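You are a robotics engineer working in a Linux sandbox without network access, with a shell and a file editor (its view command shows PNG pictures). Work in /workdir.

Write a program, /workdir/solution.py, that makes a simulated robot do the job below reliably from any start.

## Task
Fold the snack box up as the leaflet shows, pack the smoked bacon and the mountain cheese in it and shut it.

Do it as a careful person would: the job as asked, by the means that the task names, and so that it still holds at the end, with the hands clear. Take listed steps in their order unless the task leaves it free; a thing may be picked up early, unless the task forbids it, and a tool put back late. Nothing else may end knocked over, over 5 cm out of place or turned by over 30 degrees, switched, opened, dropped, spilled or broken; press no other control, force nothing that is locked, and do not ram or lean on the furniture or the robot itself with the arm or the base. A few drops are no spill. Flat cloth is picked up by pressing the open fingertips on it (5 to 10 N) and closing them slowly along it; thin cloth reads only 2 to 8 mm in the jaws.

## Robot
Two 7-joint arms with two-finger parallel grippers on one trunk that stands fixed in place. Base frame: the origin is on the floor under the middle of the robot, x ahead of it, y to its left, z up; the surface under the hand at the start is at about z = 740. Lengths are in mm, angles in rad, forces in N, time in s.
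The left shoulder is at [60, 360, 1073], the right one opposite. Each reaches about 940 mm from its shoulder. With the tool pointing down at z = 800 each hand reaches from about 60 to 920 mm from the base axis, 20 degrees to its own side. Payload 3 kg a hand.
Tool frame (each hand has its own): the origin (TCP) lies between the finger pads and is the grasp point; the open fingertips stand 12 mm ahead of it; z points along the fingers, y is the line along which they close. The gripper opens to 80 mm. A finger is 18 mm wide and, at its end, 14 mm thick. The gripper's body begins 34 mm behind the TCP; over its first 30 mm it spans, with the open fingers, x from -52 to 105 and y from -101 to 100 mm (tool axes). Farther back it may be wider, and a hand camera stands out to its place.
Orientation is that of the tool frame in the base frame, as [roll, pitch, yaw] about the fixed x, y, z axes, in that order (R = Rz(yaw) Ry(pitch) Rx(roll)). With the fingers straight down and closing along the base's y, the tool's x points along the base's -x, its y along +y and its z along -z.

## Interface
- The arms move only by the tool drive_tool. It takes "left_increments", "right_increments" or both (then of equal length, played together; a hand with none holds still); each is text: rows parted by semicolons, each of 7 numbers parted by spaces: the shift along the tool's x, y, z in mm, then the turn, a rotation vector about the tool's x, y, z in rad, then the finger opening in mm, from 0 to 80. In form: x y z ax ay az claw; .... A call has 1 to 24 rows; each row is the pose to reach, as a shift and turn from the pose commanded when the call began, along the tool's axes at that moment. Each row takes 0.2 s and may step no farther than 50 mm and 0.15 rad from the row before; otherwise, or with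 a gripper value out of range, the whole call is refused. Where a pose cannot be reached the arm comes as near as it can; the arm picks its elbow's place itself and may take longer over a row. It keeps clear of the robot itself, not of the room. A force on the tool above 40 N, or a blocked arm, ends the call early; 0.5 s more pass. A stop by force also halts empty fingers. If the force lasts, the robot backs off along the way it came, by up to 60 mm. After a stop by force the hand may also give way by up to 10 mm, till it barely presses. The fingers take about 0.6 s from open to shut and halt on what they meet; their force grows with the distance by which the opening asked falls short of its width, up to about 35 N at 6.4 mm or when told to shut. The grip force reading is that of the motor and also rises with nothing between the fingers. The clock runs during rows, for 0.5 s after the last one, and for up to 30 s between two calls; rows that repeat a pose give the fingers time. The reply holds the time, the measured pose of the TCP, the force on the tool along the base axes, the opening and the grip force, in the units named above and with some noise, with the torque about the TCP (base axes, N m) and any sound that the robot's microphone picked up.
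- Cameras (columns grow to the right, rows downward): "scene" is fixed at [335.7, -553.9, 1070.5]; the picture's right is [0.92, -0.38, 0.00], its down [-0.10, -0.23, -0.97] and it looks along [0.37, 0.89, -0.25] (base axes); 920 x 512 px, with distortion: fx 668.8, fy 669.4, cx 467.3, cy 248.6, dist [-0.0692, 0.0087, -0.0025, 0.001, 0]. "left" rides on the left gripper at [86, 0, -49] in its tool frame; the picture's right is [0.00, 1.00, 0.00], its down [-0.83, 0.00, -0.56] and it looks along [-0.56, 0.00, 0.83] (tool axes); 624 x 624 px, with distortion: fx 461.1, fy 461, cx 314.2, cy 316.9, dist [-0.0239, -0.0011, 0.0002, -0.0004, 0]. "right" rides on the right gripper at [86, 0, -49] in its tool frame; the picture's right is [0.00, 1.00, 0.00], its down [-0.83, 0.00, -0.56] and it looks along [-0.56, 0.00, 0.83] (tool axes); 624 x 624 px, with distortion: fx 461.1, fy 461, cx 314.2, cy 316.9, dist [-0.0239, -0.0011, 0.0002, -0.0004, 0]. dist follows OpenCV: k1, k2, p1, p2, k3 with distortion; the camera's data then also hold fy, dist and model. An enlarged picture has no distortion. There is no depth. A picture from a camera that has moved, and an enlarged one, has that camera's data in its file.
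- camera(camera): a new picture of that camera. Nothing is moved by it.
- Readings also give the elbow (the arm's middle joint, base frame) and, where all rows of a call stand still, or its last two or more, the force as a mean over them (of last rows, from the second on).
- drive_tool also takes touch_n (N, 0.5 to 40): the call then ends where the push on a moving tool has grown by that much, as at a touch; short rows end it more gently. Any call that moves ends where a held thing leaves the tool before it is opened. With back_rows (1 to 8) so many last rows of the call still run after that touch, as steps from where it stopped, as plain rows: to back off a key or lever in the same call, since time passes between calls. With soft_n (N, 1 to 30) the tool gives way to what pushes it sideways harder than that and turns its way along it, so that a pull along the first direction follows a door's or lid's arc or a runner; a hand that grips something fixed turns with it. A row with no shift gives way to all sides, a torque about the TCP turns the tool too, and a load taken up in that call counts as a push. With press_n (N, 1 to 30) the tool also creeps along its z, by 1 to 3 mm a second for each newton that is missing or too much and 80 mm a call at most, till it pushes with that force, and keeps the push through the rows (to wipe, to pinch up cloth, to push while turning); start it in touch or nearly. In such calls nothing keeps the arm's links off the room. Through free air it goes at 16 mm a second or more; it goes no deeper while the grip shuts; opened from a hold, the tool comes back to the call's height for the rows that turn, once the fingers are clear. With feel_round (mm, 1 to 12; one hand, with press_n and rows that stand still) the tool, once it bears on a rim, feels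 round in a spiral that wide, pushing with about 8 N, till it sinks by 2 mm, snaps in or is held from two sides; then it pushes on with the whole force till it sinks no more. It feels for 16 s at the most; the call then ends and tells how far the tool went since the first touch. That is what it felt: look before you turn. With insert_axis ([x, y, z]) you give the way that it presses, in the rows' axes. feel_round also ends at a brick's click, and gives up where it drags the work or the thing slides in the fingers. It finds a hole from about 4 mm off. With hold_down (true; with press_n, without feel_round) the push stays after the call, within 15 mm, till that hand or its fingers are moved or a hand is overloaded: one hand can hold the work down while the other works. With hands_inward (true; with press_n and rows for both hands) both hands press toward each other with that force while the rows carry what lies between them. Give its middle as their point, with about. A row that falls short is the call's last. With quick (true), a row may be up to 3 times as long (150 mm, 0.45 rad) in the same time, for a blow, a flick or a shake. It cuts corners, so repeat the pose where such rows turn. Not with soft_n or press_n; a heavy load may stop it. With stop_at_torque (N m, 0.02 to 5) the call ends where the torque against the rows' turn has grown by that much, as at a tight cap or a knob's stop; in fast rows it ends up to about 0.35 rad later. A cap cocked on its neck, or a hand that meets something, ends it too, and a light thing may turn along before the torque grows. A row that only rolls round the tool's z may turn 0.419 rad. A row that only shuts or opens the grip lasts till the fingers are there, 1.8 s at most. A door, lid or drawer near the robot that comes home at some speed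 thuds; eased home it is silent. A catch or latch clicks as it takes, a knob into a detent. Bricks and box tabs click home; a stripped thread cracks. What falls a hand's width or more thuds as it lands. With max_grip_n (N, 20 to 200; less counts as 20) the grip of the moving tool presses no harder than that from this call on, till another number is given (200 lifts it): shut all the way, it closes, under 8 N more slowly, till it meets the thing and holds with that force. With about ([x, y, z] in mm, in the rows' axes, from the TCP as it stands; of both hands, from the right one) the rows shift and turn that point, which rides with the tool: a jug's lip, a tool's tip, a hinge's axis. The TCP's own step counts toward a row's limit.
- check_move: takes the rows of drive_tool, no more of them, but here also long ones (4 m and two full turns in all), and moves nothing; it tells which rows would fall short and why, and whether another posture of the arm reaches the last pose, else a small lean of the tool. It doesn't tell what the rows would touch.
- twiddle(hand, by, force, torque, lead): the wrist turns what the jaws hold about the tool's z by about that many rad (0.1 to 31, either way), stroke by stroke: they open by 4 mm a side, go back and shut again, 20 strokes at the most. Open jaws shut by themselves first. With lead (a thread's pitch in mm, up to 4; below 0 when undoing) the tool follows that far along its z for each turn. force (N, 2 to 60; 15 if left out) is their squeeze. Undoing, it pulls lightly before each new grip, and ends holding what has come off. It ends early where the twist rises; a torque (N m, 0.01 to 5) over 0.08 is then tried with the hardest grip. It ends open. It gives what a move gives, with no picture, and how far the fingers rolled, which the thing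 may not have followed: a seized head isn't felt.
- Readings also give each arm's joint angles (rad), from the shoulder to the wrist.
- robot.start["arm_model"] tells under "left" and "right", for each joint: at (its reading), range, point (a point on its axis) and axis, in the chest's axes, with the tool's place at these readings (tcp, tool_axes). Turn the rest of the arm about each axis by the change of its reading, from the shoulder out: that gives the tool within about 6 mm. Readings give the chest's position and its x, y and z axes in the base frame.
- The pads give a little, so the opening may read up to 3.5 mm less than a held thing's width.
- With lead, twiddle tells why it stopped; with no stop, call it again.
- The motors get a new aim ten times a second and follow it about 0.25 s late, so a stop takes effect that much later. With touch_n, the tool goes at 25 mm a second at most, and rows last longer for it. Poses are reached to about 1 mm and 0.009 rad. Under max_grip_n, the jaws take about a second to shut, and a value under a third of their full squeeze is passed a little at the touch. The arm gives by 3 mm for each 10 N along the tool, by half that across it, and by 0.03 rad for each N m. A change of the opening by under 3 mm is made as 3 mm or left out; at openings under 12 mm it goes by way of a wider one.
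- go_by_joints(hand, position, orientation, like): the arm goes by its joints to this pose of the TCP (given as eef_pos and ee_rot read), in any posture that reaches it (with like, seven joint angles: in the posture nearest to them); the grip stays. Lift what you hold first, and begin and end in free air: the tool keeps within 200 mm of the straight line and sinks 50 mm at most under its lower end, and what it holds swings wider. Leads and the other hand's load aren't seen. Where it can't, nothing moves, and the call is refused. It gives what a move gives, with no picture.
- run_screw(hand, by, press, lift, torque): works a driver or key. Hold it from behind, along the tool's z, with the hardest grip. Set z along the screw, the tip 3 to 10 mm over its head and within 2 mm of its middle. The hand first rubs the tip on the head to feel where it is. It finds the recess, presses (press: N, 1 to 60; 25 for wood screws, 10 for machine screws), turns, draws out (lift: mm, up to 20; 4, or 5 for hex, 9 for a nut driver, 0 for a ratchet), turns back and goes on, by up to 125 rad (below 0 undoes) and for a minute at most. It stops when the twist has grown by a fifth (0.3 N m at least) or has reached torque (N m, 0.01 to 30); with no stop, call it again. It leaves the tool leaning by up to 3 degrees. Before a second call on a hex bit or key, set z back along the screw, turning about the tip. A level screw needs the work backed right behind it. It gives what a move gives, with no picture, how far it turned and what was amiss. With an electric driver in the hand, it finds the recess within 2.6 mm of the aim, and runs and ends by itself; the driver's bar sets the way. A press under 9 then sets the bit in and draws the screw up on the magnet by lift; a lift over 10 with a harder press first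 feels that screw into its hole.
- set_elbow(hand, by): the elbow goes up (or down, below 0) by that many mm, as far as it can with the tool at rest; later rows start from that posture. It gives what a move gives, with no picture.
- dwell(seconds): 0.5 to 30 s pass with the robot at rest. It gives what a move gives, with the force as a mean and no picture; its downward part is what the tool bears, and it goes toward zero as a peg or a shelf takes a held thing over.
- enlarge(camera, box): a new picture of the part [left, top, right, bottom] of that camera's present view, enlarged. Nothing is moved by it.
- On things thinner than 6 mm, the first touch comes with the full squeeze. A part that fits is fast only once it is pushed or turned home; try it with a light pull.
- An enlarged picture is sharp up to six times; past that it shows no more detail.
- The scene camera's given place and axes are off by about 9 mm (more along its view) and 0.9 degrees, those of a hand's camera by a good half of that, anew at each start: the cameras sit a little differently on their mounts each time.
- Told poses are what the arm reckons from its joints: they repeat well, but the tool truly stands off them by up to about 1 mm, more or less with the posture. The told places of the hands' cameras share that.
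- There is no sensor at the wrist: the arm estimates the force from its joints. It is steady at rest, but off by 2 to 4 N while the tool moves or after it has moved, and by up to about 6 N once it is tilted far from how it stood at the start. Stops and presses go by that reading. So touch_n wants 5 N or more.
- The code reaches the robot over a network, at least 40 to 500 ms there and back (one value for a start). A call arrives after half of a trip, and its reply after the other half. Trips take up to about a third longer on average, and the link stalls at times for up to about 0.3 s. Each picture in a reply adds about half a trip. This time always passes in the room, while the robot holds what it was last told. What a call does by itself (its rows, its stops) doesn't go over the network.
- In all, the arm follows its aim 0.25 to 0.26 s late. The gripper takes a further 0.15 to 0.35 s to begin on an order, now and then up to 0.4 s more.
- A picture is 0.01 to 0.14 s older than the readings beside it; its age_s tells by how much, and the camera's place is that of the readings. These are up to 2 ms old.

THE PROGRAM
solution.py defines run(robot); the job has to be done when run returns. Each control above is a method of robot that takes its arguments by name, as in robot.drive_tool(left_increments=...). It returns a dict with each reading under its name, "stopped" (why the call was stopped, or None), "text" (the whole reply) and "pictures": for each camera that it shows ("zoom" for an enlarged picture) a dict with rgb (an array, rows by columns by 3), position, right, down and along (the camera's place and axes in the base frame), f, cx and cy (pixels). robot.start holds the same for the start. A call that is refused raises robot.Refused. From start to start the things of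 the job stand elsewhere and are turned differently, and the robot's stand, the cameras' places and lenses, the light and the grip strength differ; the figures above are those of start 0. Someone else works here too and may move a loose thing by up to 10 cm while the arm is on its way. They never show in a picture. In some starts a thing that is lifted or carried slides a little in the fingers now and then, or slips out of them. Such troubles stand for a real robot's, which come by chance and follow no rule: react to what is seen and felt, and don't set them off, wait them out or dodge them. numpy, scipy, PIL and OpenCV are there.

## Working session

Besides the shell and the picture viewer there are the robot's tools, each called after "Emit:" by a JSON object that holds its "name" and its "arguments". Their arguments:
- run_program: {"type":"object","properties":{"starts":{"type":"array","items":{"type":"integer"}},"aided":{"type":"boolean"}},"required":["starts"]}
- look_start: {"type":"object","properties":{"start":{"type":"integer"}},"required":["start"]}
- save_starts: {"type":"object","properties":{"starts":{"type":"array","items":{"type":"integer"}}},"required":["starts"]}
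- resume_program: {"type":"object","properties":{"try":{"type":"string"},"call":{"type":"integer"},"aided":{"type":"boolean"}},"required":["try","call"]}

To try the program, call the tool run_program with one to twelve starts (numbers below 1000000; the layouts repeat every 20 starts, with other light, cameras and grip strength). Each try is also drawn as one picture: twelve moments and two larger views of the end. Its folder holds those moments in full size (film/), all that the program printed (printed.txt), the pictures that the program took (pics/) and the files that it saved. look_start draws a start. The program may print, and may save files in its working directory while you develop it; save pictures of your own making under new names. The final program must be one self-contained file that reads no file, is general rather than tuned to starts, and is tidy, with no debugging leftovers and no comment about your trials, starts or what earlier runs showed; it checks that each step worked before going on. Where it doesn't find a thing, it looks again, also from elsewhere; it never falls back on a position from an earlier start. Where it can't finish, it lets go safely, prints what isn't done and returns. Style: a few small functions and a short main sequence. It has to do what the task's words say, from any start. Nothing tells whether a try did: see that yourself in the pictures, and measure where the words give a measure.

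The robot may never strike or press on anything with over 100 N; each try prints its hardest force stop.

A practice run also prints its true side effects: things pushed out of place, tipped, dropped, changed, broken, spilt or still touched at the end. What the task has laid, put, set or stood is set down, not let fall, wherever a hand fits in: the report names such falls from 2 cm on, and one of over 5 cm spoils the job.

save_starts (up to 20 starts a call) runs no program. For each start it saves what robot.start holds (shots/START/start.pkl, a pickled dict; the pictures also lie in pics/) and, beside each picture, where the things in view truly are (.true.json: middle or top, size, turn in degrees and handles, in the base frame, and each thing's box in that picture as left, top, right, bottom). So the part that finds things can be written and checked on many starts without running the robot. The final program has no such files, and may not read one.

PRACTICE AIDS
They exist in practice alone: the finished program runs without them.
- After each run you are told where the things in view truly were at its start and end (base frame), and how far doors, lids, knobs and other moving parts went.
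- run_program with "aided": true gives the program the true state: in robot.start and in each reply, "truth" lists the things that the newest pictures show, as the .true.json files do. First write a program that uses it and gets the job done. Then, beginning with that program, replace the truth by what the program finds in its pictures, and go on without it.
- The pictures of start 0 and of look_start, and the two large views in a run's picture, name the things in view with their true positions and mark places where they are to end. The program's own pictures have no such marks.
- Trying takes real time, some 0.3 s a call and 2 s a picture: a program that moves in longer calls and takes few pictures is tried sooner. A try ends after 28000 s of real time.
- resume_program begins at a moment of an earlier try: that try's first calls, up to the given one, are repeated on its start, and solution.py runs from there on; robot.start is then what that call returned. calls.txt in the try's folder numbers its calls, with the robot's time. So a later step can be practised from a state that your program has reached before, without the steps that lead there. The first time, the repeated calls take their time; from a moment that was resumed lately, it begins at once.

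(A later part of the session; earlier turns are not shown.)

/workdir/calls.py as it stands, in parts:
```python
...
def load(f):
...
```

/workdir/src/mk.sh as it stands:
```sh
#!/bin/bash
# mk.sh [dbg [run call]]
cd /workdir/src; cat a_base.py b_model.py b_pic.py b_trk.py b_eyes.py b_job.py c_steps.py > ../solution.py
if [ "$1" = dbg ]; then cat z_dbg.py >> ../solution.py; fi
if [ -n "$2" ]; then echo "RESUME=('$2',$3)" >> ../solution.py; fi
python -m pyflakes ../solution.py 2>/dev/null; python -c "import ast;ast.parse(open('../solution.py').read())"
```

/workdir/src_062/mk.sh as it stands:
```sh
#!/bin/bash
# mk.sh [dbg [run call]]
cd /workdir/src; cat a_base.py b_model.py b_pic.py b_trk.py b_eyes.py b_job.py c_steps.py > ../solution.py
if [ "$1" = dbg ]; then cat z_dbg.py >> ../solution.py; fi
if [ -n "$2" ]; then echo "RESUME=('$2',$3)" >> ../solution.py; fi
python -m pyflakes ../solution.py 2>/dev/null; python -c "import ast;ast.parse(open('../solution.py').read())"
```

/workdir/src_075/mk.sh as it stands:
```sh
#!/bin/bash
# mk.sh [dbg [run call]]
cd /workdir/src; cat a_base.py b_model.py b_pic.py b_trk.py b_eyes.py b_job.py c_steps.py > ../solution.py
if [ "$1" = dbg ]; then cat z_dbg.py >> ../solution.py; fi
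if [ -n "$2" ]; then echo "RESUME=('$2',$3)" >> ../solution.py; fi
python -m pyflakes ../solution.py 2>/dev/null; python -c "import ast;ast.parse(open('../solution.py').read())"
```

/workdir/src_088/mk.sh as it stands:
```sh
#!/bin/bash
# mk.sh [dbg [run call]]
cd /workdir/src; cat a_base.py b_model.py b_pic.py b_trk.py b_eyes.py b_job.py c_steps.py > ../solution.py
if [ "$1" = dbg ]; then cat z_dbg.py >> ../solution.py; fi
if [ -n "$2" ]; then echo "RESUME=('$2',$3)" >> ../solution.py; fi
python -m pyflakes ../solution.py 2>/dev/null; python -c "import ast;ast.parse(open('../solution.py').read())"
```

Emit:
{"name": "run_program", "arguments": {"starts": [3201,3302,3410,3513,3614,3716,3817,3919]}}

```text
start 3201: the program ran to its end; ended at 910 s after 387 calls; force stops 0; side effects: none; picture: runs/089_start3201/film.png
truly, at the start (base frame, mm): snack box middle [528.0, 232.0, 741.0], turned 21.0 degrees; smoked bacon middle [569.0, -127.0, 757.0], turned -38.0 degrees; snack box inside top [527.0, 233.0, 743.0], turned 21.0 degrees; mountain cheese middle [513.0, -200.0, 757.0], turned -38.0 degrees; snack box right side middle [636.0, 273.0, 741.0], turned to 0.0 degrees (shut 90.0, open 0.0); snack box right back ear middle [592.0, 385.0, 741.0], turned to 0.0 degrees (shut 90.0, open 0.0); picnic board middle [541.0, -163.0, 744.0], turned -38.0 degrees; snack box back wall middle [484.0, 344.0, 741.0], turned to -0.0 degrees (shut 90.0, open 0.0); snack box right front ear middle [679.0, 159.0, 741.0], turned to -0.0 degrees (shut 90.0, open 0.0); snack box front wall middle [571.0, 119.0, 741.0], turned to -0.0 degrees (shut 90.0, open 0.0); snack box wall top middle [580.0, 93.0, 741.0], turned to -0.0 degrees (shut 90.0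, open 0.0); snack box left side middle [419.0, 190.0, 741.0], turned to 0.0 degrees (shut 90.0, open 0.0); leaflet middle [878.0, 252.0, 873.0], turned -73.0 degrees; snack box inner wall middle [590.0, 68.0, 741.0], turned to 0.0 degrees (shut 90.0, open 0.0); snack box left back ear middle [377.0, 303.0, 741.0], turned to 0.0 degrees (shut 90.0, open 0.0); snack box right lid wing middle [541.0, 493.0, 741.0], turned to 0.0 degrees (shut 90.0, open 0.0)
truly, at the end (base frame, mm): snack box middle [534.0, 84.0, 741.0], turned -1.0 degrees; snack box inside top [534.0, 86.0, 743.0], turned -1.0 degrees; snack box wall top middle [533.0, -10.0, 790.0], turned to 90.0 degrees (shut 90.0, open 0.0); picnic board middle [541.0, -162.0, 744.0], turned -38.0 degrees; snack box front wall middle [532.0, -13.0, 766.0], turned to 89.4 degrees (shut 90.0, open 0.0); snack box inner wall middle [533.0, -6.0, 766.0], turned to 89.2 degrees (shut 90.0, open 0.0); snack box lid flap middle [533.0, -2.0, 767.0], turned to 89.0 degrees (shut 90.0, open 0.0); snack box left front ear middle [470.0, -9.0, 766.0], turned to 89.6 degrees (shut 90.0, open 0.0); snack box lid middle [534.0, 89.0, 788.0], turned to 91.2 degrees (shut 90.0, open 0.0); snack box left lid wing middle [447.0, 87.0, 769.0], turned to 91.5 degrees (shut 90.0, open 0.0); snack box right lid wing middle [620.0, 85.0, 769.0], turned to 92.3 degrees (shut 90.0, open 0.0); snack box left side middle [442.0, 85.0, 766.0], turned to 89.3 degrees (shut 90.0, open 0.0); snack box right side middle [625.0, 83.0, 766.0], turned to 89.2 degrees (shut 90.0, open 0.0); snack box back wall middle [535.0, 181.0, 766.0], turned to 89.7 degrees (shut 90.0, open 0.0); snack box left back ear middle [470.0, 178.0, 766.0], turned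 to 89.6 degrees (shut 90.0, open 0.0); red t-shirt middle [880.0, 614.0, 768.0], its own corners (two of the hem, then the upper outer ends) [[875.0, 554.0, 776.0], [855.0, 607.0, 741.0], [891.0, 667.0, 741.0], [917.0, 513.0, 755.0]], the middle of its top edge [941.0, 613.0, 743.0], 20% lying open
truly, parts that move: snack box right side turns from 90 (shut) to 0 (open) degrees: 0 at the start, 0 to 142.1 on the way, 89.2 at the end; snack box right back ear turns from 90 (shut) to 0 (open) degrees: 0 at the start, -16.5 to 144 on the way, 89.6 at the end; snack box back wall turns from 90 (shut) to 0 (open) degrees: -0 at the start, -0 to 90.5 on the way, 89.7 at the end; snack box right front ear turns from 90 (shut) to 0 (open) degrees: -0 at the start, -16.6 to 145.5 on the way, 89.6 at the end; snack box front wall turns from 90 (shut) to 0 (open) degrees: -0 at the start, -0 to 93.1 on the way, 89.4 at the end; snack box wall top turns from 90 (shut) to 0 (open) degrees: -0 at the start, -0.1 to 97.3 on the way, 90 at the end; snack box left side turns from 90 (shut) to 0 (open) degrees: 0 at the start, 0 to 146.8 on the way, 89.3 at the end; snack box inner wall turns from 90 (shut) to 0 (open) degrees: 0 at the start, 0 to 109.3 on the way, 89.2 at the end
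The box is folded, packed and shut.

start 3302: the program ran to its end; ended at 908 s after 337 calls; force stops 0; side effects: none; picture: runs/089_start3302/film.png
truly, at the start (base frame, mm): snack box middle [618.0, 142.0, 741.0], turned -12.0 degrees; smoked bacon middle [556.0, -183.0, 757.0], turned 94.0 degrees; snack box inside top [618.0, 144.0, 743.0], turned -12.0 degrees; mountain cheese middle [648.0, -176.0, 757.0], turned 94.0 degrees; snack box left side middle [504.0, 166.0, 741.0], turned to 0.0 degrees (shut 90.0, open 0.0); snack box left back ear middle [529.0, 284.0, 741.0], turned to 0.0 degrees (shut 90.0, open 0.0); snack box back wall middle [642.0, 260.0, 741.0], turned to -0.0 degrees (shut 90.0, open 0.0); picnic board middle [602.0, -180.0, 744.0], turned 94.0 degrees; snack box left front ear middle [479.0, 46.0, 741.0], turned to -0.0 degrees (shut 90.0, open 0.0); snack box left lid wing middle [563.0, 398.0, 741.0], turned to 0.0 degrees (shut 90.0, open 0.0); snack box front wall middle [593.0, 24.0, 741.0], turned to -0.0 degrees (shut 90.0, open 0.0); snack box lid middle [666.0, 374.0, 741.0], turned to 0.0 degrees (shut 90.0, open 0.0); snack box inner wall middle [582.0, -29.0, 741.0], turned to 0.0 degrees (shut 90.0, open 0.0); snack box right side middle [731.0, 119.0, 741.0], turned to 0.0 degrees (shut 90.0, open 0.0); snack box right back ear middle [755.0, 236.0, 741.0], turned to 0.0 degrees (shut 90.0, open 0.0); snack box wall top middle [587.0, -3.0, 741.0], turned to -0.0 degrees (shut 90.0, open 0.0)
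truly, at the end (base frame, mm): snack box middle [514.0, 26.0, 741.0], turned 0.0 degrees; snack box inside top [514.0, 27.0, 743.0], turned 0.0 degrees; snack box wall top middle [513.0, -68.0, 790.0], turned to 90.0 degrees (shut 90.0, open 0.0); snack box front wall middle [513.0, -71.0, 766.0], turned to 89.4 degrees (shut 90.0, open 0.0); snack box inner wall middle [513.0, -64.0, 766.0], turned to 89.2 degrees (shut 90.0, open 0.0); picnic board middle [602.0, -180.0, 744.0], turned 94.0 degrees; snack box lid flap middle [513.0, -60.0, 765.0], turned to 86.4 degrees (shut 90.0, open 0.0); snack box left front ear middle [450.0, -67.0, 766.0], turned to 89.6 degrees (shut 90.0, open 0.0); snack box lid middle [514.0, 32.0, 787.0], turned to 93.4 degrees (shut 90.0, open 0.0); snack box left lid wing middle [427.0, 30.0, 768.0], turned to 91.7 degrees (shut 90.0, open 0.0); snack box left side middle [422.0, 26.0, 766.0], turned to 89.4 degrees (shut 90.0, open 0.0); snack box right lid wing middle [600.0, 29.0, 768.0], turned to 91.2 degrees (shut 90.0, open 0.0); snack box right side middle [605.0, 25.0, 766.0], turned to 89.4 degrees (shut 90.0, open 0.0); snack box back wall middle [514.0, 123.0, 766.0], turned to 88.0 degrees (shut 90.0, open 0.0); snack box left back ear middle [450.0, 119.0, 766.0], turned to 90.0 degrees (shut 90.0, open 0.0)
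truly, parts that move: snack box left side turns from 90 (shut) to 0 (open) degrees: 0 at the start, -0.1 to 146.7 on the way, 89.4 at the end; snack box left back ear turns from 90 (shut) to 0 (open) degrees: 0 at the start, -26.9 to 143.9 on the way, 90 at the end; snack box back wall turns from 90 (shut) to 0 (open) degrees: -0 at the start, -0.6 to 90.5 on the way, 88 at the end; snack box left front ear turns from 90 (shut) to 0 (open) degrees: -0 at the start, -28 to 146.1 on the way, 89.6 at the end; snack box left lid wing turns from 90 (shut) to 0 (open) degrees: 0 at the start, -0.4 to 155.8 on the way, 91.7 at the end; snack box front wall turns from 90 (shut) to 0 (open) degrees: -0 at the start, -0 to 92.9 on the way, 89.4 at the end; snack box lid turns from 90 (shut) to 0 (open) degrees: 0 at the start, -1 to 93.4 on the way, 93.4 at the end; snack box inner wall turns from 90 (shut) to 0 (open) degrees: 0 at the start, 0 to 107.2 on the way, 89.2 at the end
The box is folded, packed and shut.

start 3410: the program ran to its end; ended at 775 s after 337 calls; force stops 0; side effects: none; picture: runs/089_start3410/film.png
truly, at the start (base frame, mm): snack box middle [586.0, 232.0, 741.0], turned -6.0 degrees; smoked bacon middle [675.0, -107.0, 757.0], turned -87.0 degrees; snack box inside top [586.0, 234.0, 743.0], turned -6.0 degrees; mountain cheese middle [583.0, -112.0, 757.0], turned -87.0 degrees; picnic board middle [629.0, -110.0, 744.0], turned -87.0 degrees; snack box left side middle [471.0, 244.0, 741.0], turned to 0.0 degrees (shut 90.0, open 0.0); snack box left back ear middle [483.0, 364.0, 741.0], turned to 0.0 degrees (shut 90.0, open 0.0); snack box inner wall middle [567.0, 58.0, 741.0], turned to 0.0 degrees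 (shut 90.0, open 0.0); snack box left front ear middle [458.0, 122.0, 741.0], turned to -0.0 degrees (shut 90.0, open 0.0); snack box back wall middle [598.0, 352.0, 741.0], turned to -0.0 degrees (shut 90.0, open 0.0); snack box wall top middle [570.0, 85.0, 741.0], turned to -0.0 degrees (shut 90.0, open 0.0); snack box front wall middle [573.0, 112.0, 741.0], turned to -0.0 degrees (shut 90.0, open 0.0); snack box right front ear middle [688.0, 98.0, 741.0], turned to -0.0 degrees (shut 90.0, open 0.0); snack box left lid wing middle [505.0, 481.0, 741.0], turned to 0.0 degrees (shut 90.0, open 0.0); snack box lid middle [610.0, 467.0, 741.0], turned to 0.0 degrees (shut 90.0, open 0.0); snack box right side middle [701.0, 220.0, 741.0], turned to 0.0 degrees (shut 90.0, open 0.0)
truly, at the end (base frame, mm): snack box middle [513.0, 95.0, 741.0], turned 0.0 degrees; snack box inside top [513.0, 96.0, 743.0], turned 0.0 degrees; snack box wall top middle [513.0, 1.0, 790.0], turned to 89.0 degrees (shut 90.0, open 0.0); snack box front wall middle [513.0, -2.0, 766.0], turned to 89.4 degrees (shut 90.0, open 0.0); snack box inner wall middle [513.0, 5.0, 766.0], turned to 90.1 degrees (shut 90.0, open 0.0); snack box lid flap middle [513.0, 9.0, 767.0], turned to 88.9 degrees (shut 90.0, open 0.0); picnic board middle [629.0, -110.0, 744.0], turned -87.0 degrees; snack box lid middle [513.0, 100.0, 788.0], turned to 91.3 degrees (shut 90.0, open 0.0); snack box right lid wing middle [601.0, 97.0, 769.0], turned to 89.2 degrees (shut 90.0, open 0.0); snack box left lid wing middle [426.0, 97.0, 769.0], turned to 90.1 degrees (shut 90.0, open 0.0); snack box right side middle [605.0, 94.0, 766.0], turned to 89.2 degrees (shut 90.0, open 0.0); snack box left side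 middle [422.0, 95.0, 766.0], turned to 89.2 degrees (shut 90.0, open 0.0); snack box back wall middle [514.0, 191.0, 766.0], turned to 89.7 degrees (shut 90.0, open 0.0); snack box left back ear middle [449.0, 188.0, 766.0], turned to 89.6 degrees (shut 90.0, open 0.0)
truly, parts that move: snack box left side turns from 90 (shut) to 0 (open) degrees: 0 at the start, 0 to 146.8 on the way, 89.2 at the end; snack box left back ear turns from 90 (shut) to 0 (open) degrees: 0 at the start, -25.3 to 143 on the way, 89.6 at the end; snack box inner wall turns from 90 (shut) to 0 (open) degrees: 0 at the start, 0 to 103.2 on the way, 90.1 at the end; snack box left front ear turns from 90 (shut) to 0 (open) degrees: -0 at the start, -28.2 to 146.9 on the way, 89.6 at the end; snack box back wall turns from 90 (shut) to 0 (open) degrees: -0 at the start, -0.3 to 90.5 on the way, 89.7 at the end; snack box wall top turns from 90 (shut) to 0 (open) degrees: -0 at the start, -0 to 97.5 on the way, 89 at the end; snack box front wall turns from 90 (shut) to 0 (open) degrees: -0 at the start, -0 to 92.1 on the way, 89.4 at the end; snack box right front ear turns from 90 (shut) to 0 (open) degrees: -0 at the start, -14.4 to 146.4 on the way, 89.6 at the end
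The box is folded, packed and shut.

start 3513: the program ran to its end; ended at 850 s after 370 calls; force stops 0; side effects: none; picture: runs/089_start3513/film.png
truly, at the start (base frame, mm): snack box middle [621.0, 120.0, 741.0], turned -22.0 degrees; smoked bacon middle [715.0, -209.0, 757.0], turned -85.0 degrees; snack box inside top [621.0, 121.0, 743.0], turned -22.0 degrees; mountain cheese middle [623.0, -217.0, 757.0], turned -85.0 degrees; snack box left side middle [513.0, 162.0, 741.0], turned to 0.0 degrees (shut 90.0, open 0.0); snack box left back ear middle [558.0, 274.0, 741.0], turned to 0.0 degrees (shut 90.0, open 0.0); snack box left front ear middle [468.0, 48.0, 741.0], turned to -0.0 degrees (shut 90.0, open 0.0); snack box back wall middle [665.0, 232.0, 741.0], turned to -0.0 degrees (shut 90.0, open 0.0); picnic board middle [669.0, -213.0, 744.0], turned -85.0 degrees; snack box front wall middle [576.0, 7.0, 741.0], turned to -0.0 degrees (shut 90.0, open 0.0); snack box wall top middle [566.0, -18.0, 741.0], turned to -0.0 degrees (shut 90.0, open 0.0); snack box inner wall middle [556.0, -43.0, 741.0], turned to 0.0 degrees (shut 90.0, open 0.0); snack box left lid wing middle [611.0, 381.0, 741.0], turned to 0.0 degrees (shut 90.0, open 0.0); snack box right side middle [728.0, 77.0, 741.0], turned to 0.0 degrees (shut 90.0, open 0.0); snack box lid middle [708.0, 339.0, 741.0], turned to 0.0 degrees (shut 90.0, open 0.0); snack box right back ear middle [772.0, 189.0, 741.0], turned to 0.0 degrees (shut 90.0, open 0.0)
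truly, at the end (base frame, mm): snack box middle [560.0, -4.0, 741.0], turned 0.0 degrees; snack box inside top [560.0, -2.0, 743.0], turned 0.0 degrees; snack box wall top middle [560.0, -98.0, 790.0], turned to 89.8 degrees (shut 90.0, open 0.0); snack box front wall middle [560.0, -101.0, 766.0], turned to 89.4 degrees (shut 90.0, open 0.0); snack box inner wall middle [560.0, -94.0, 766.0], turned to 89.4 degrees (shut 90.0, open 0.0); snack box lid flap middle [560.0, -90.0, 765.0], turned to 87.0 degrees (shut 90.0, open 0.0); snack box left front ear middle [498.0, -98.0, 766.0], turned to 89.6 degrees (shut 90.0, open 0.0); picnic board middle [669.0, -213.0, 744.0], turned -85.0 degrees; snack box lid middle [560.0, 2.0, 787.0], turned to 93.0 degrees (shut 90.0, open 0.0); snack box left lid wing middle [473.0, -1.0, 768.0], turned to 91.1 degrees (shut 90.0, open 0.0); snack box right lid wing middle [648.0, -1.0, 768.0], turned to 87.8 degrees (shut 90.0, open 0.0); snack box right side middle [652.0, -4.0, 766.0], turned to 89.4 degrees (shut 90.0, open 0.0); snack box left side middle [468.0, -4.0, 766.0], turned to 89.4 degrees (shut 90.0, open 0.0); snack box back wall middle [560.0, 93.0, 766.0], turned to 88.5 degrees (shut 90.0, open 0.0); snack box left back ear middle [495.0, 89.0, 766.0], turned to 89.6 degrees (shut 90.0, open 0.0)
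truly, parts that move: snack box left side turns from 90 (shut) to 0 (open) degrees: 0 at the start, 0 to 146.9 on the way, 89.4 at the end; snack box left back ear turns from 90 (shut) to 0 (open) degrees: 0 at the start, -26.2 to 145.1 on the way, 89.6 at the end; snack box left front ear turns from 90 (shut) to 0 (open) degrees: -0 at the start, -28.5 to 147.8 on the way, 89.6 at the end; snack box back wall turns from 90 (shut) to 0 (open) degrees: -0 at the start, -0.2 to 90.5 on the way, 88.5 at the end; snack box front wall turns from 90 (shut) to 0 (open) degrees: -0 at the start, -0 to 92.9 on the way, 89.4 at the end; snack box wall top turns from 90 (shut) to 0 (open) degrees: -0 at the start, -0 to 97.5 on the way, 89.8 at the end; snack box inner wall turns from 90 (shut) to 0 (open) degrees: 0 at the start, 0 to 109.2 on the way, 89.4 at the end; snack box left lid wing turns from 90 (shut) to 0 (open) degrees: 0 at the start, 0 to 155.4 on the way, 91.1 at the end
packing the bacon: stopped in row 5 (right hand): the held thing left the tool; the commanded pose is now the measured one
The box is folded, packed and shut.

start 3614: the program ran to its end; ended at 862 s after 371 calls; force stops 0; side effects: none; picture: runs/089_start3614/film.png
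truly, at the start (base frame, mm): snack box middle [550.0, 113.0, 741.0], turned 33.0 degrees; smoked bacon middle [617.0, -175.0, 757.0], turned -92.0 degrees; snack box inside top [549.0, 115.0, 743.0], turned 33.0 degrees; mountain cheese middle [525.0, -173.0, 757.0], turned -92.0 degrees; snack box right side middle [647.0, 177.0, 741.0], turned to 0.0 degrees (shut 90.0, open 0.0); leaflet middle [869.0, 158.0, 873.0], turned -102.0 degrees; snack box right back ear middle [580.0, 277.0, 741.0], turned to 0.0 degrees (shut 90.0, open 0.0); picnic board middle [571.0, -174.0, 744.0], turned -92.0 degrees; snack box right front ear middle [714.0, 74.0, 741.0], turned to -0.0 degrees (shut 90.0, open 0.0); snack box back wall middle [484.0, 214.0, 741.0], turned to -0.0 degrees (shut 90.0, open 0.0); snack box right lid wing middle [507.0, 372.0, 741.0], turned to 0.0 degrees (shut 90.0, open 0.0); snack box front wall middle [616.0, 12.0, 741.0], turned to -0.0 degrees (shut 90.0, open 0.0); snack box wall top middle [631.0, -10.0, 741.0], turned to -0.0 degrees (shut 90.0, open 0.0); snack box left front ear middle [521.0, -52.0, 741.0], turned to -0.0 degrees (shut 90.0, open 0.0); snack box lid middle [420.0, 311.0, 741.0], turned to -0.0 degrees (shut 90.0, open 0.0); snack box inner wall middle [646.0, -33.0, 741.0], turned to 0.0 degrees (shut 90.0, open 0.0)
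truly, at the end (base frame, mm): snack box middle [531.0, 27.0, 741.0], turned -1.0 degrees; snack box inside top [531.0, 29.0, 743.0], turned -1.0 degrees; snack box wall top middle [529.0, -66.0, 790.0], turned to 89.8 degrees (shut 90.0, open 0.0); picnic board middle [571.0, -174.0, 744.0], turned -92.0 degrees; snack box front wall middle [529.0, -69.0, 766.0], turned to 89.4 degrees (shut 90.0, open 0.0); snack box inner wall middle [529.0, -62.0, 766.0], turned to 89.3 degrees (shut 90.0, open 0.0); snack box lid flap middle [529.0, -58.0, 767.0], turned to 86.8 degrees (shut 90.0, open 0.0); snack box left front ear middle [467.0, -65.0, 766.0], turned to 89.6 degrees (shut 90.0, open 0.0); snack box lid middle [531.0, 34.0, 788.0], turned to 93.0 degrees (shut 90.0, open 0.0); snack box left lid wing middle [444.0, 33.0, 769.0], turned to 88.7 degrees (shut 90.0, open 0.0); snack box left side middle [439.0, 29.0, 766.0], turned to 89.3 degrees (shut 90.0, open 0.0); snack box right lid wing middle [619.0, 30.0, 769.0], turned to 88.2 degrees (shut 90.0, open 0.0); snack box right side middle [623.0, 26.0, 766.0], turned to 89.3 degrees (shut 90.0, open 0.0); snack box back wall middle [533.0, 125.0, 766.0], turned to 87.8 degrees (shut 90.0, open 0.0); snack box left back ear middle [468.0, 122.0, 766.0], turned to 89.4 degrees (shut 90.0, open 0.0); red t-shirt middle [880.0, 614.0, 768.0], its own corners (two of the hem, then the upper outer ends) [[875.0, 554.0, 776.0], [855.0, 607.0, 741.0], [891.0, 667.0, 741.0], [917.0, 513.0, 755.0]], the middle of its top edge [941.0, 613.0, 743.0], 20% lying open
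truly, parts that move: snack box right side turns from 90 (shut) to 0 (open) degrees: 0 at the start, 0 to 140.4 on the way, 89.3 at the end; snack box right back ear turns from 90 (shut) to 0 (open) degrees: 0 at the start, -12.2 to 143.9 on the way, 89.4 at the end; snack box right front ear turns from 90 (shut) to 0 (open) degrees: -0 at the start, -12.2 to 144.5 on the way, 89.6 at the end; snack box back wall turns from 90 (shut) to 0 (open) degrees: -0 at the start, -0.4 to 90.5 on the way, 87.8 at the end; snack box right lid wing turns from 90 (shut) to 0 (open) degrees: 0 at the start, 0 to 151 on the way, 88.2 at the end; snack box front wall turns from 90 (shut) to 0 (open) degrees: -0 at the start, -0 to 92.9 on the way, 89.4 at the end; snack box wall top turns from 90 (shut) to 0 (open) degrees: -0 at the start, -0 to 97.4 on the way, 89.8 at the end; snack box left front ear turns from 90 (shut) to 0 (open) degrees: -0 at the start, -28.5 to 145 on the way, 89.6 at the end
The box is folded, packed and shut.

start 3716: the program ran to its end; ended at 830 s after 338 calls; force stops 0; side effects: none; picture: runs/089_start3716/film.png
truly, at the start (base frame, mm): snack box middle [634.0, 102.0, 741.0], turned -4.0 degrees; smoked bacon middle [644.0, -223.0, 757.0], turned -98.0 degrees; snack box inside top [634.0, 103.0, 743.0], turned -4.0 degrees; mountain cheese middle [553.0, -210.0, 757.0], turned -98.0 degrees; snack box left back ear middle [527.0, 229.0, 741.0], turned to 0.0 degrees (shut 90.0, open 0.0); snack box back wall middle [642.0, 222.0, 741.0], turned to -0.0 degrees (shut 90.0, open 0.0); snack box left side middle [519.0, 109.0, 741.0], turned to 0.0 degrees (shut 90.0, open 0.0); snack box left lid wing middle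 [544.0, 348.0, 741.0], turned to 0.0 degrees (shut 90.0, open 0.0); snack box lid middle [649.0, 338.0, 741.0], turned to 0.0 degrees (shut 90.0, open 0.0); snack box right back ear middle [757.0, 214.0, 741.0], turned to 0.0 degrees (shut 90.0, open 0.0); picnic board middle [598.0, -217.0, 744.0], turned -98.0 degrees; snack box right side middle [749.0, 94.0, 741.0], turned to 0.0 degrees (shut 90.0, open 0.0); snack box right lid wing middle [755.0, 334.0, 741.0], turned to 0.0 degrees (shut 90.0, open 0.0); snack box front wall middle [626.0, -19.0, 741.0], turned to -0.0 degrees (shut 90.0, open 0.0); snack box left front ear middle [511.0, -13.0, 741.0], turned to -0.0 degrees (shut 90.0, open 0.0); snack box wall top middle [624.0, -46.0, 741.0], turned to -0.0 degrees (shut 90.0, open 0.0)
truly, at the end (base frame, mm): snack box middle [514.0, 1.0, 741.0], turned 0.0 degrees; snack box inside top [514.0, 2.0, 743.0], turned 0.0 degrees; snack box wall top middle [514.0, -93.0, 790.0], turned to 89.8 degrees (shut 90.0, open 0.0); snack box front wall middle [514.0, -96.0, 766.0], turned to 89.4 degrees (shut 90.0, open 0.0); picnic board middle [598.0, -217.0, 744.0], turned -98.0 degrees; snack box inner wall middle [514.0, -89.0, 766.0], turned to 89.4 degrees (shut 90.0, open 0.0); snack box lid flap middle [514.0, -85.0, 765.0], turned to 87.8 degrees (shut 90.0, open 0.0); snack box lid middle [514.0, 6.0, 787.0], turned to 92.3 degrees (shut 90.0, open 0.0); snack box left lid wing middle [428.0, 3.0, 768.0], turned to 92.3 degrees (shut 90.0, open 0.0); snack box right lid wing middle [602.0, 4.0, 768.0], turned to 88.4 degrees (shut 90.0, open 0.0); snack box left side middle [422.0, 0.0, 766.0], turned to 89.3 degrees (shut 90.0, open 0.0); snack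 box right side middle [606.0, 1.0, 766.0], turned to 89.3 degrees (shut 90.0, open 0.0); snack box back wall middle [514.0, 98.0, 766.0], turned to 89.1 degrees (shut 90.0, open 0.0); snack box left back ear middle [449.0, 94.0, 766.0], turned to 89.6 degrees (shut 90.0, open 0.0)
truly, parts that move: snack box left back ear turns from 90 (shut) to 0 (open) degrees: 0 at the start, -25.4 to 142.3 on the way, 89.6 at the end; snack box back wall turns from 90 (shut) to 0 (open) degrees: -0 at the start, -0.2 to 90.5 on the way, 89.1 at the end; snack box left side turns from 90 (shut) to 0 (open) degrees: 0 at the start, 0 to 146.7 on the way, 89.3 at the end; snack box left lid wing turns from 90 (shut) to 0 (open) degrees: 0 at the start, 0 to 157.1 on the way, 92.3 at the end; snack box lid turns from 90 (shut) to 0 (open) degrees: 0 at the start, -0.1 to 92.3 on the way, 92.3 at the end; snack box right back ear turns from 90 (shut) to 0 (open) degrees: 0 at the start, -9.3 to 145.9 on the way, 89.5 at the end; snack box right side turns from 90 (shut) to 0 (open) degrees: 0 at the start, 0 to 139 on the way, 89.3 at the end; snack box right lid wing turns from 90 (shut) to 0 (open) degrees: 0 at the start, 0 to 151 on the way, 88.4 at the end
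The box is folded, packed and shut.

start 3817: the program ran to its end; ended at 812 s after 333 calls; force stops 1, the hardest at 58 N; side effects: none; picture: runs/089_start3817/film.png
truly, at the start (base frame, mm): snack box middle [679.0, 139.0, 741.0], turned 15.0 degrees; smoked bacon middle [737.0, -176.0, 757.0], turned 88.0 degrees; snack box inside top [679.0, 141.0, 743.0], turned 15.0 degrees; mountain cheese middle [829.0, -179.0, 757.0], turned 88.0 degrees; snack box left back ear middle [537.0, 226.0, 741.0], turned to 0.0 degrees (shut 90.0, open 0.0); snack box left side middle [567.0, 110.0, 741.0], turned to 0.0 degrees (shut 90.0, open 0.0); snack box back wall middle [648.0, 256.0, 741.0], turned to -0.0 degrees (shut 90.0, open 0.0); snack box left lid wing middle [516.0, 344.0, 741.0], turned to 0.0 degrees (shut 90.0, open 0.0); snack box lid middle [619.0, 368.0, 741.0], turned to 0.0 degrees (shut 90.0, open 0.0); snack box right back ear middle [760.0, 285.0, 741.0], turned to 0.0 degrees (shut 90.0, open 0.0); snack box left front ear middle [598.0, -8.0, 741.0], turned to -0.0 degrees (shut 90.0, open 0.0); snack box right side middle [791.0, 169.0, 741.0], turned to 0.0 degrees (shut 90.0, open 0.0); snack box front wall middle [710.0, 22.0, 741.0], turned to -0.0 degrees (shut 90.0, open 0.0); snack box right lid wing middle [721.0, 398.0, 741.0], turned to 0.0 degrees (shut 90.0, open 0.0); snack box lid flap middle [591.0, 475.0, 741.0], turned to 0.0 degrees (shut 90.0, open 0.0); snack box wall top middle [717.0, -4.0, 741.0], turned to -0.0 degrees (shut 90.0, open 0.0)
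truly, at the end (base frame, mm): snack box middle [609.0, 24.0, 741.0], turned 1.0 degrees; snack box wall top middle [610.0, -69.0, 790.0], turned to 88.5 degrees (shut 90.0, open 0.0); snack box front wall middle [610.0, -72.0, 766.0], turned to 89.4 degrees (shut 90.0, open 0.0); snack box inner wall middle [610.0, -65.0, 766.0], turned to 90.6 degrees (shut 90.0, open 0.0); snack box lid flap middle [610.0, -61.0, 769.0], turned to 88.8 degrees (shut 90.0, open 0.0); snack box left front ear middle [548.0, -70.0, 766.0], turned to 89.6 degrees (shut 90.0, open 0.0); picnic board middle [783.0, -177.0, 744.0], turned 88.0 degrees; snack box lid middle [609.0, 30.0, 789.0], turned to 91.2 degrees (shut 90.0, open 0.0); snack box left lid wing middle [522.0, 26.0, 770.0], turned to 91.4 degrees (shut 90.0, open 0.0); snack box right lid wing middle [696.0, 28.0, 770.0], turned to 90.4 degrees (shut 90.0, open 0.0); snack box left side middle [517.0, 23.0, 766.0], turned to 89.2 degrees (shut 90.0, open 0.0); snack box right side middle [701.0, 26.0, 766.0], turned to 89.2 degrees (shut 90.0, open 0.0); snack box back wall middle [608.0, 121.0, 766.0], turned to 89.1 degrees (shut 90.0, open 0.0); snack box left back ear middle [543.0, 117.0, 766.0], turned to 89.9 degrees (shut 90.0, open 0.0); leaflet middle [970.0, 274.0, 873.0], turned -89.0 degrees
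truly, parts that move: snack box left back ear turns from 90 (shut) to 0 (open) degrees: 0 at the start, -26.5 to 142.5 on the way, 89.9 at the end; snack box left side turns from 90 (shut) to 0 (open) degrees: 0 at the start, 0 to 146.9 on the way, 89.2 at the end; snack box back wall turns from 90 (shut) to 0 (open) degrees: -0 at the start, -0 to 90.5 on the way, 89.1 at the end; snack box left lid wing turns from 90 (shut) to 0 (open) degrees: 0 at the start, -1.3 to 155.7 on the way, 91.4 at the end; snack box lid turns from 90 (shut) to 0 (open) degrees: 0 at the start, 0 to 91.2 on the way, 91.2 at the end; snack box right back ear turns from 90 (shut) to 0 (open) degrees: 0 at the start, -9.1 to 146.7 on the way, 89.5 at the end; snack box left front ear turns from 90 (shut) to 0 (open) degrees: -0 at the start, -28.8 to 147.1 on the way, 89.6 at the end; snack box right side turns from 90 (shut) to 0 (open) degrees: 0 at the start, 0 to 138.9 on the way, 89.2 at the end
The box is folded, packed and shut.

start 3919: the program ran to its end; ended at 883 s after 381 calls; force stops 0; side effects: none; picture: runs/089_start3919/film.png
truly, at the start (base frame, mm): snack box middle [507.0, 193.0, 741.0], turned 16.0 degrees; smoked bacon middle [673.0, -101.0, 757.0], turned -90.0 degrees; snack box inside top [507.0, 195.0, 743.0], turned 16.0 degrees; mountain cheese middle [581.0, -102.0, 757.0], turned -90.0 degrees; picnic board middle [627.0, -101.0, 744.0], turned -90.0 degrees; snack box back wall middle [475.0, 310.0, 741.0], turned to -0.0 degrees (shut 90.0, open 0.0); snack box inner wall middle [554.0, 25.0, 741.0], turned to 0.0 degrees (shut 90.0, open 0.0); snack box left back ear middle [364.0, 278.0, 741.0], turned to 0.0 degrees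 (shut 90.0, open 0.0); snack box left side middle [396.0, 162.0, 741.0], turned to 0.0 degrees (shut 90.0, open 0.0); snack box right back ear middle [586.0, 340.0, 741.0], turned to 0.0 degrees (shut 90.0, open 0.0); snack box wall top middle [547.0, 51.0, 741.0], turned to -0.0 degrees (shut 90.0, open 0.0); snack box right side middle [619.0, 224.0, 741.0], turned to 0.0 degrees (shut 90.0, open 0.0); snack box lid middle [444.0, 421.0, 741.0], turned to 0.0 degrees (shut 90.0, open 0.0); snack box left front ear middle [429.0, 44.0, 741.0], turned to -0.0 degrees (shut 90.0, open 0.0); snack box front wall middle [540.0, 77.0, 741.0], turned to -0.0 degrees (shut 90.0, open 0.0); snack box left lid wing middle [341.0, 396.0, 741.0], turned to 0.0 degrees (shut 90.0, open 0.0)
truly, at the end (base frame, mm): snack box middle [487.0, 97.0, 741.0], turned -1.0 degrees; snack box wall top middle [486.0, 3.0, 790.0], turned to 89.5 degrees (shut 90.0, open 0.0); snack box front wall middle [486.0, 0.0, 766.0], turned to 89.4 degrees (shut 90.0, open 0.0); snack box inner wall middle [486.0, 7.0, 766.0], turned to 89.7 degrees (shut 90.0, open 0.0); snack box lid flap middle [486.0, 11.0, 768.0], turned to 89.3 degrees (shut 90.0, open 0.0); snack box left front ear middle [424.0, 4.0, 766.0], turned to 89.6 degrees (shut 90.0, open 0.0); picnic board middle [627.0, -102.0, 744.0], turned -90.0 degrees; snack box lid middle [487.0, 102.0, 789.0], turned to 90.8 degrees (shut 90.0, open 0.0); snack box left lid wing middle [401.0, 100.0, 770.0], turned to 91.8 degrees (shut 90.0, open 0.0); snack box right lid wing middle [574.0, 98.0, 770.0], turned to 90.7 degrees (shut 90.0, open 0.0); snack box left side middle [396.0, 98.0, 766.0], turned to 89.2 degrees (shut 90.0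, open 0.0); snack box right side middle [579.0, 96.0, 766.0], turned to 89.2 degrees (shut 90.0, open 0.0); snack box back wall middle [488.0, 193.0, 766.0], turned to 89.7 degrees (shut 90.0, open 0.0); snack box left back ear middle [424.0, 191.0, 766.0], turned to 89.6 degrees (shut 90.0, open 0.0); red t-shirt middle [830.0, 664.0, 768.0], its own corners (two of the hem, then the upper outer ends) [[825.0, 604.0, 776.0], [805.0, 657.0, 741.0], [841.0, 717.0, 741.0], [867.0, 563.0, 755.0]], the middle of its top edge [891.0, 663.0, 743.0], 20% lying open; leaflet middle [780.0, 207.0, 873.0], turned -95.0 degrees
truly, parts that move: snack box back wall turns from 90 (shut) to 0 (open) degrees: -0 at the start, -0 to 90.5 on the way, 89.7 at the end; snack box inner wall turns from 90 (shut) to 0 (open) degrees: 0 at the start, 0 to 107.2 on the way, 89.7 at the end; snack box left back ear turns from 90 (shut) to 0 (open) degrees: 0 at the start, -22 to 144.9 on the way, 89.6 at the end; snack box left side turns from 90 (shut) to 0 (open) degrees: 0 at the start, 0 to 144.1 on the way, 89.2 at the end; snack box right back ear turns from 90 (shut) to 0 (open) degrees: 0 at the start, -14.8 to 144.2 on the way, 89.6 at the end; snack box wall top turns from 90 (shut) to 0 (open) degrees: -0 at the start, -0 to 96.7 on the way, 89.5 at the end; snack box right side turns from 90 (shut) to 0 (open) degrees: 0 at the start, 0 to 141.6 on the way, 89.2 at the end; snack box lid turns from 90 (shut) to 0 (open) degrees: 0 at the start, -0.1 to 90.8 on the way, 90.8 at the end
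The box is folded, packed and shut.
```

```bash
cd /workdir; grep -i -n "stop\|force" runs/089_start3817/calls.txt | head -5; head -3 runs/089_start3817/calls.txt; sed -n 160,195p runs/089_start3817/calls.txt | awk '{printf "%s:%s%s ", $1,$2,($4=="drive_tool"?"":"("$4")")}'; echo; python - <<'E'
import glob,cv2,numpy as np
T=[]
def rd(p,t):
    a=cv2.resize(cv2.imread(p)[:500],(190,152),interpolation=cv2.INTER_AREA); 
    if t: cv2.putText(a,t,(4,14),0,.45,(0,255,0),1)
    return a
for d in sorted(glob.glob('runs/089_*')):
    P=sorted(glob.glob(d+'/pics/*.png'))
    k=max(i for i,p in enumerate(P) if 'left' in p)
    T+=[rd(P[k-1],d.split('start')[1]),rd(P[-1],'')[::-1,::-1]]
P=sorted(glob.glob('runs/089_start3513/pics/*.png')); k=max(i for i,p in enumerate(P) if 'left' in p)
T+=[rd(p,'3513 '+p[-13:-10]) for p in P[k-16:k]]
cv2.imwrite('view/end089.png',np.vstack([np.hstack(T[i:i+8]) for i in range(0,32,8)]))
E
```

```text
1 1.9 s drive_tool
2 2.0 s camera
3 2.3 s camera
160:385.9 161:387.9 162:391.8 163:392.0(camera) 164:396.4 165:401.5 166:403.8 167:405.0 168:408.1 169:412.6 170:415.6 171:417.3 172:419.0 173:420.4 174:422.6 175:424.3 176:425.6 177:428.4 178:430.7 179:432.6 180:434.5 181:435.7 182:437.0 183:438.9 184:440.8 185:444.6 186:445.9 187:446.1(camera) 188:447.7 189:449.4 190:449.5(camera) 191:456.3 192:459.1 193:461.0 194:462.3 195:463.8 
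```

View /workdir/view/end089.png

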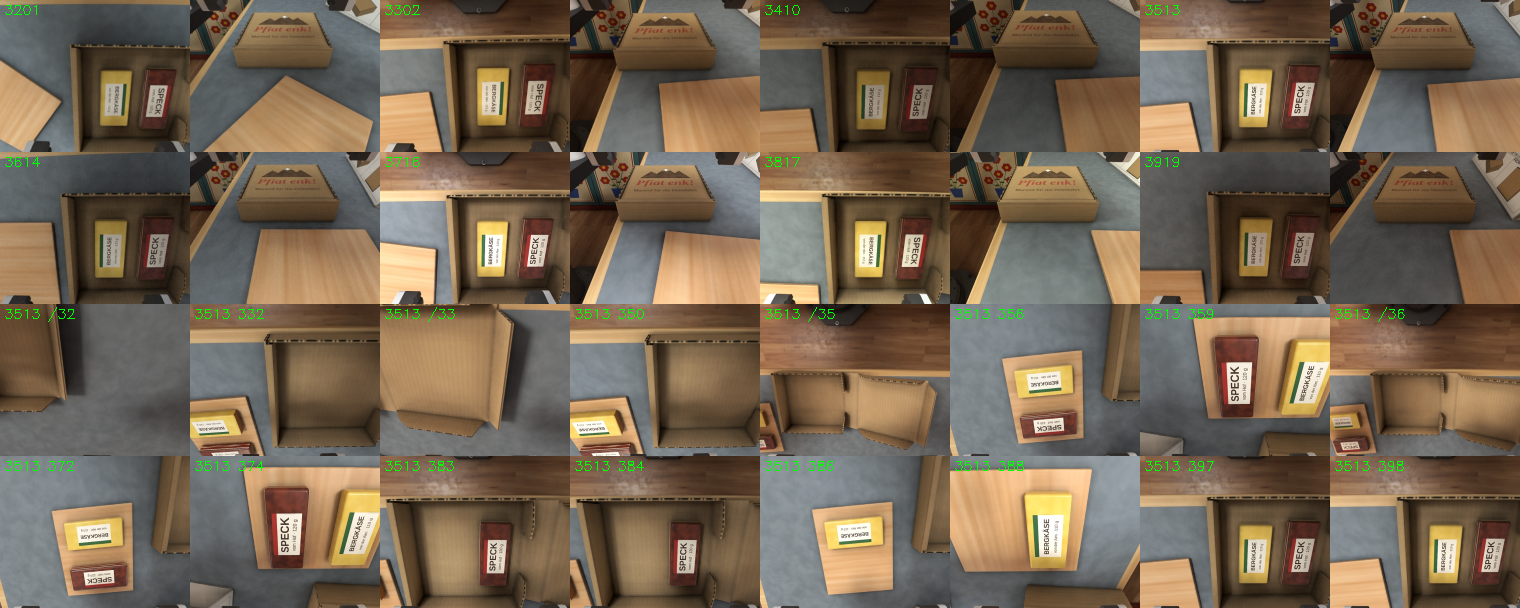

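```bash
cd /workdir && src/mk.sh dbg
```

```text
(no output)
```

Emit:
{"name": "run_program", "arguments": {"starts": [3817], "aided": true}}

```text
start 3817: the program ran to its end; ended at 820 s after 337 calls; force stops 0; side effects: none; picture: runs/090_start3817/film.png
truly, at the start (base frame, mm): snack box middle [679.0, 139.0, 741.0], turned 15.0 degrees; smoked bacon middle [737.0, -176.0, 757.0], turned 88.0 degrees; snack box inside top [679.0, 141.0, 743.0], turned 15.0 degrees; mountain cheese middle [829.0, -179.0, 757.0], turned 88.0 degrees; snack box left back ear middle [537.0, 226.0, 741.0], turned to 0.0 degrees (shut 90.0, open 0.0); snack box left side middle [567.0, 110.0, 741.0], turned to 0.0 degrees (shut 90.0, open 0.0); snack box back wall middle [648.0, 256.0, 741.0], turned to -0.0 degrees (shut 90.0, open 0.0); snack box left lid wing middle [516.0, 344.0, 741.0], turned to 0.0 degrees (shut 90.0, open 0.0); snack box lid middle [619.0, 368.0, 741.0], turned to 0.0 degrees (shut 90.0, open 0.0); snack box right back ear middle [760.0, 285.0, 741.0], turned to 0.0 degrees (shut 90.0, open 0.0); snack box left front ear middle [598.0, -8.0, 741.0], turned to -0.0 degrees (shut 90.0, open 0.0); snack box right side middle [791.0, 169.0, 741.0], turned to 0.0 degrees (shut 90.0, open 0.0); snack box front wall middle [710.0, 22.0, 741.0], turned to -0.0 degrees (shut 90.0, open 0.0); snack box right lid wing middle [721.0, 398.0, 741.0], turned to 0.0 degrees (shut 90.0, open 0.0); snack box lid flap middle [591.0, 475.0, 741.0], turned to 0.0 degrees (shut 90.0, open 0.0); snack box wall top middle [717.0, -4.0, 741.0], turned to -0.0 degrees (shut 90.0, open 0.0)
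truly, at the end (base frame, mm): snack box middle [610.0, 24.0, 741.0], turned 2.0 degrees; snack box inside top [610.0, 25.0, 743.0], turned 2.0 degrees; snack box wall top middle [613.0, -70.0, 790.0], turned to 89.1 degrees (shut 90.0, open 0.0); snack box front wall middle [613.0, -73.0, 766.0], turned to 89.4 degrees (shut 90.0, open 0.0); snack box inner wall middle [612.0, -66.0, 766.0], turned to 90.1 degrees (shut 90.0, open 0.0); snack box lid flap middle [612.0, -62.0, 766.0], turned to 87.6 degrees (shut 90.0, open 0.0); picnic board middle [783.0, -177.0, 744.0], turned 88.0 degrees; snack box lid middle [610.0, 30.0, 788.0], turned to 92.4 degrees (shut 90.0, open 0.0); snack box left lid wing middle [523.0, 24.0, 769.0], turned to 91.5 degrees (shut 90.0, open 0.0); snack box right lid wing middle [698.0, 29.0, 769.0], turned to 87.8 degrees (shut 90.0, open 0.0); snack box right side middle [702.0, 26.0, 766.0], turned to 89.3 degrees (shut 90.0, open 0.0); snack box left side middle [518.0, 21.0, 766.0], turned to 89.3 degrees (shut 90.0, open 0.0); snack box back wall middle [607.0, 121.0, 766.0], turned to 88.7 degrees (shut 90.0, open 0.0); snack box left back ear middle [543.0, 115.0, 766.0], turned to 89.5 degrees (shut 90.0, open 0.0); leaflet middle [970.0, 274.0, 873.0], turned -89.0 degrees
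truly, parts that move: snack box left back ear turns from 90 (shut) to 0 (open) degrees: 0 at the start, -27.1 to 143.4 on the way, 89.5 at the end; snack box left side turns from 90 (shut) to 0 (open) degrees: 0 at the start, 0 to 146.8 on the way, 89.3 at the end; snack box back wall turns from 90 (shut) to 0 (open) degrees: -0 at the start, -0 to 90.5 on the way, 88.7 at the end; snack box left lid wing turns from 90 (shut) to 0 (open) degrees: 0 at the start, -0.1 to 155.8 on the way, 91.5 at the end; snack box lid turns from 90 (shut) to 0 (open) degrees: 0 at the start, -1.1 to 92.4 on the way, 92.4 at the end; snack box right back ear turns from 90 (shut) to 0 (open) degrees: 0 at the start, -11.3 to 145.2 on the way, 89.5 at the end; snack box left front ear turns from 90 (shut) to 0 (open) degrees: -0 at the start, -28.4 to 147.5 on the way, 89.6 at the end; snack box right side turns from 90 (shut) to 0 (open) degrees: 0 at the start, 0 to 139.9 on the way, 89.3 at the end
 41 c27 edge 511 blank [678.9 139.3  14.8] board [ 782. -179.  -93.]
392 c163 #27 find 0.70 fw=41(45) wt=32(25)
  c183 lock_front/press_tabs heard: click, click
684 c287 #40 find 0.71 bw=23 l=3(-1)
807 c333 #49 find 0.79 bw=90 l=91(92)
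The box is folded, packed and shut.
steps: fs c27, sub c27, ns c57, nbe c88, fbe c102, ffe c110, nfe c123, rfw c132, lfw c163, fw c191, sb c191, nw c223, f c243, rl c263, pb c287, pc c301, sl c314
```

```bash
cd /workdir && cp solution_088.py solution.py && cmp solution.py runs/089_start3817/solution.py && echo same; grep -h "passed its limit" runs/0[6-9]*/printed.txt | sed -E 's/^ *c[0-9]+ //; s/stopped in row [0-9]+//; s/: the force on the tool passed its limit at//; s/\(the readings.*//' | sort | uniq -c | sort -k2 | cut -c1-90
```

```text
same
      2 <genexpr>/press_tabs  (right hand) 40 N
      1 <genexpr>/press_tabs  (right hand) 41 N
      3 <genexpr>/press_tabs  (right hand) 42 N
      5 <genexpr>/press_tabs  (right hand) 43 N
      7 <genexpr>/press_tabs  (right hand) 44 N
      1 <genexpr>/press_tabs  (right hand) 46 N
      2 <genexpr>/press_tabs  (right hand) 47 N
      1 <genexpr>/press_tabs  (right hand) 48 N
      2 <genexpr>/press_tabs  (right hand) 49 N
      1 <genexpr>/press_tabs  (right hand) 59 N
      1 <genexpr>/press_tabs  (right hand) 61 N
      1 <genexpr>/press_tabs  (right hand) 64 N
      1 bend/lift_panel  (right hand) 40 N
      1 close_front/d_drive  (right hand) 44 N
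      2 close_front/d_drive  (right hand) 47 N
      1 close_front/d_drive  (right hand) 52 N
      1 close_front/d_drive  (right hand) 53 N
      1 far/square_up  (left hand) 43 N
      1 fold_front/close_front  (right hand) 43 N
      1 fold_front/close_front  (right hand) 46 N
      1 fold_front/close_front  (right hand) 48 N
      1 fold_front/roll_front  (left hand) 40 N
      1 fold_front/roll_front  (right hand) 41 N
      1 fold_front/roll_front  (right hand) 42 N
      3 fold_front/roll_front  (right hand) 43 N
      1 fold_front/roll_front  (right hand) 45 N
      1 fold_front/roll_front  (right hand) 46 N
      2 fold_front/roll_front  (right hand) 47 N
      1 fold_front/roll_front  (right hand) 49 N
      1 fold_front/roll_front  (right hand) 50 N
      1 fold_front/roll_front  (right hand) 51 N
      3 lift_panel/catch_edge  (left hand) 40 N
      1 lift_panel/catch_edge  (right hand) 40 N
      1 pack/take  (right hand) 40 N
      1 pack/take  (right hand) 45 N
      1 pack/take  (right hand) 47 N
      1 packing the cheese:  (right hand) 40 N 
      1 packing the cheese:  (right hand) 45 N 
      1 packing the cheese:  (right hand) 47 N 
      3 raise_front/catch_edge  (right hand) 40 N
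      1 squaring up the blank:  (left hand) 43 N 
      2 the far side:  (right hand) 40 N 
      1 the front wall:  (left hand) 40 N 
      3 the front wall:  (right hand) 40 N 
      1 the front wall:  (right hand) 43 N 
      1 the front wall:  (right hand) 46 N 
      1 the front wall:  (right hand) 48 N 
      3 the near side:  (left hand) 40 N 
      1 the near side:  (left hand) 42 N 
      4 the near side:  (right hand) 40 N 
      1 the near wing:  (left hand) 40 N 
```

```bash
cd /workdir && python - <<'E'
from calls import load
L=load('runs/090_start3817/calls.pkl'); t={c['n']:c['reply'].get('t') for c in L}
T=[l.split() for l in open('runs/090_start3817/calls.txt')]; T={int(x[0]):float(x[1]) for x in T}
print('090',' '.join('%s:%.1f'%(c['where'][-1][:5],T[c['n']]-T[c['n']-1]) for c in L if 168<=c['n']<=191))
T=[l.split() for l in open('runs/089_start3817/calls.txt')]; T={int(x[0]):float(x[1]) for x in T}
print('089',' '.join('%d:%.1f'%(n,T[n]-T[n-1]) for n in range(168,188)))
E
cmp solution.py solution_088.py && echo final-in-place
```

```text
090 roll_:3.0 roll_:4.5 roll_:3.1 roll_:1.7 roll_:1.7 close:1.2 close:1.5 close:1.7 close:1.3 close:3.1 close:2.3 close:1.5 close:1.6 close:1.3 close:2.7 press:2.3 let_g:1.9 let_g:1.2 let_g:1.3 let_g:1.9 relea:2.1 park:3.8 let_g:1.3 pictu:0.2
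089 168:3.1 169:4.5 170:3.0 171:1.7 172:1.7 173:1.4 174:2.2 175:1.7 176:1.3 177:2.8 178:2.3 179:1.9 180:1.9 181:1.2 182:1.3 183:1.9 184:1.9 185:3.8 186:1.3 187:0.2
final-in-place
```

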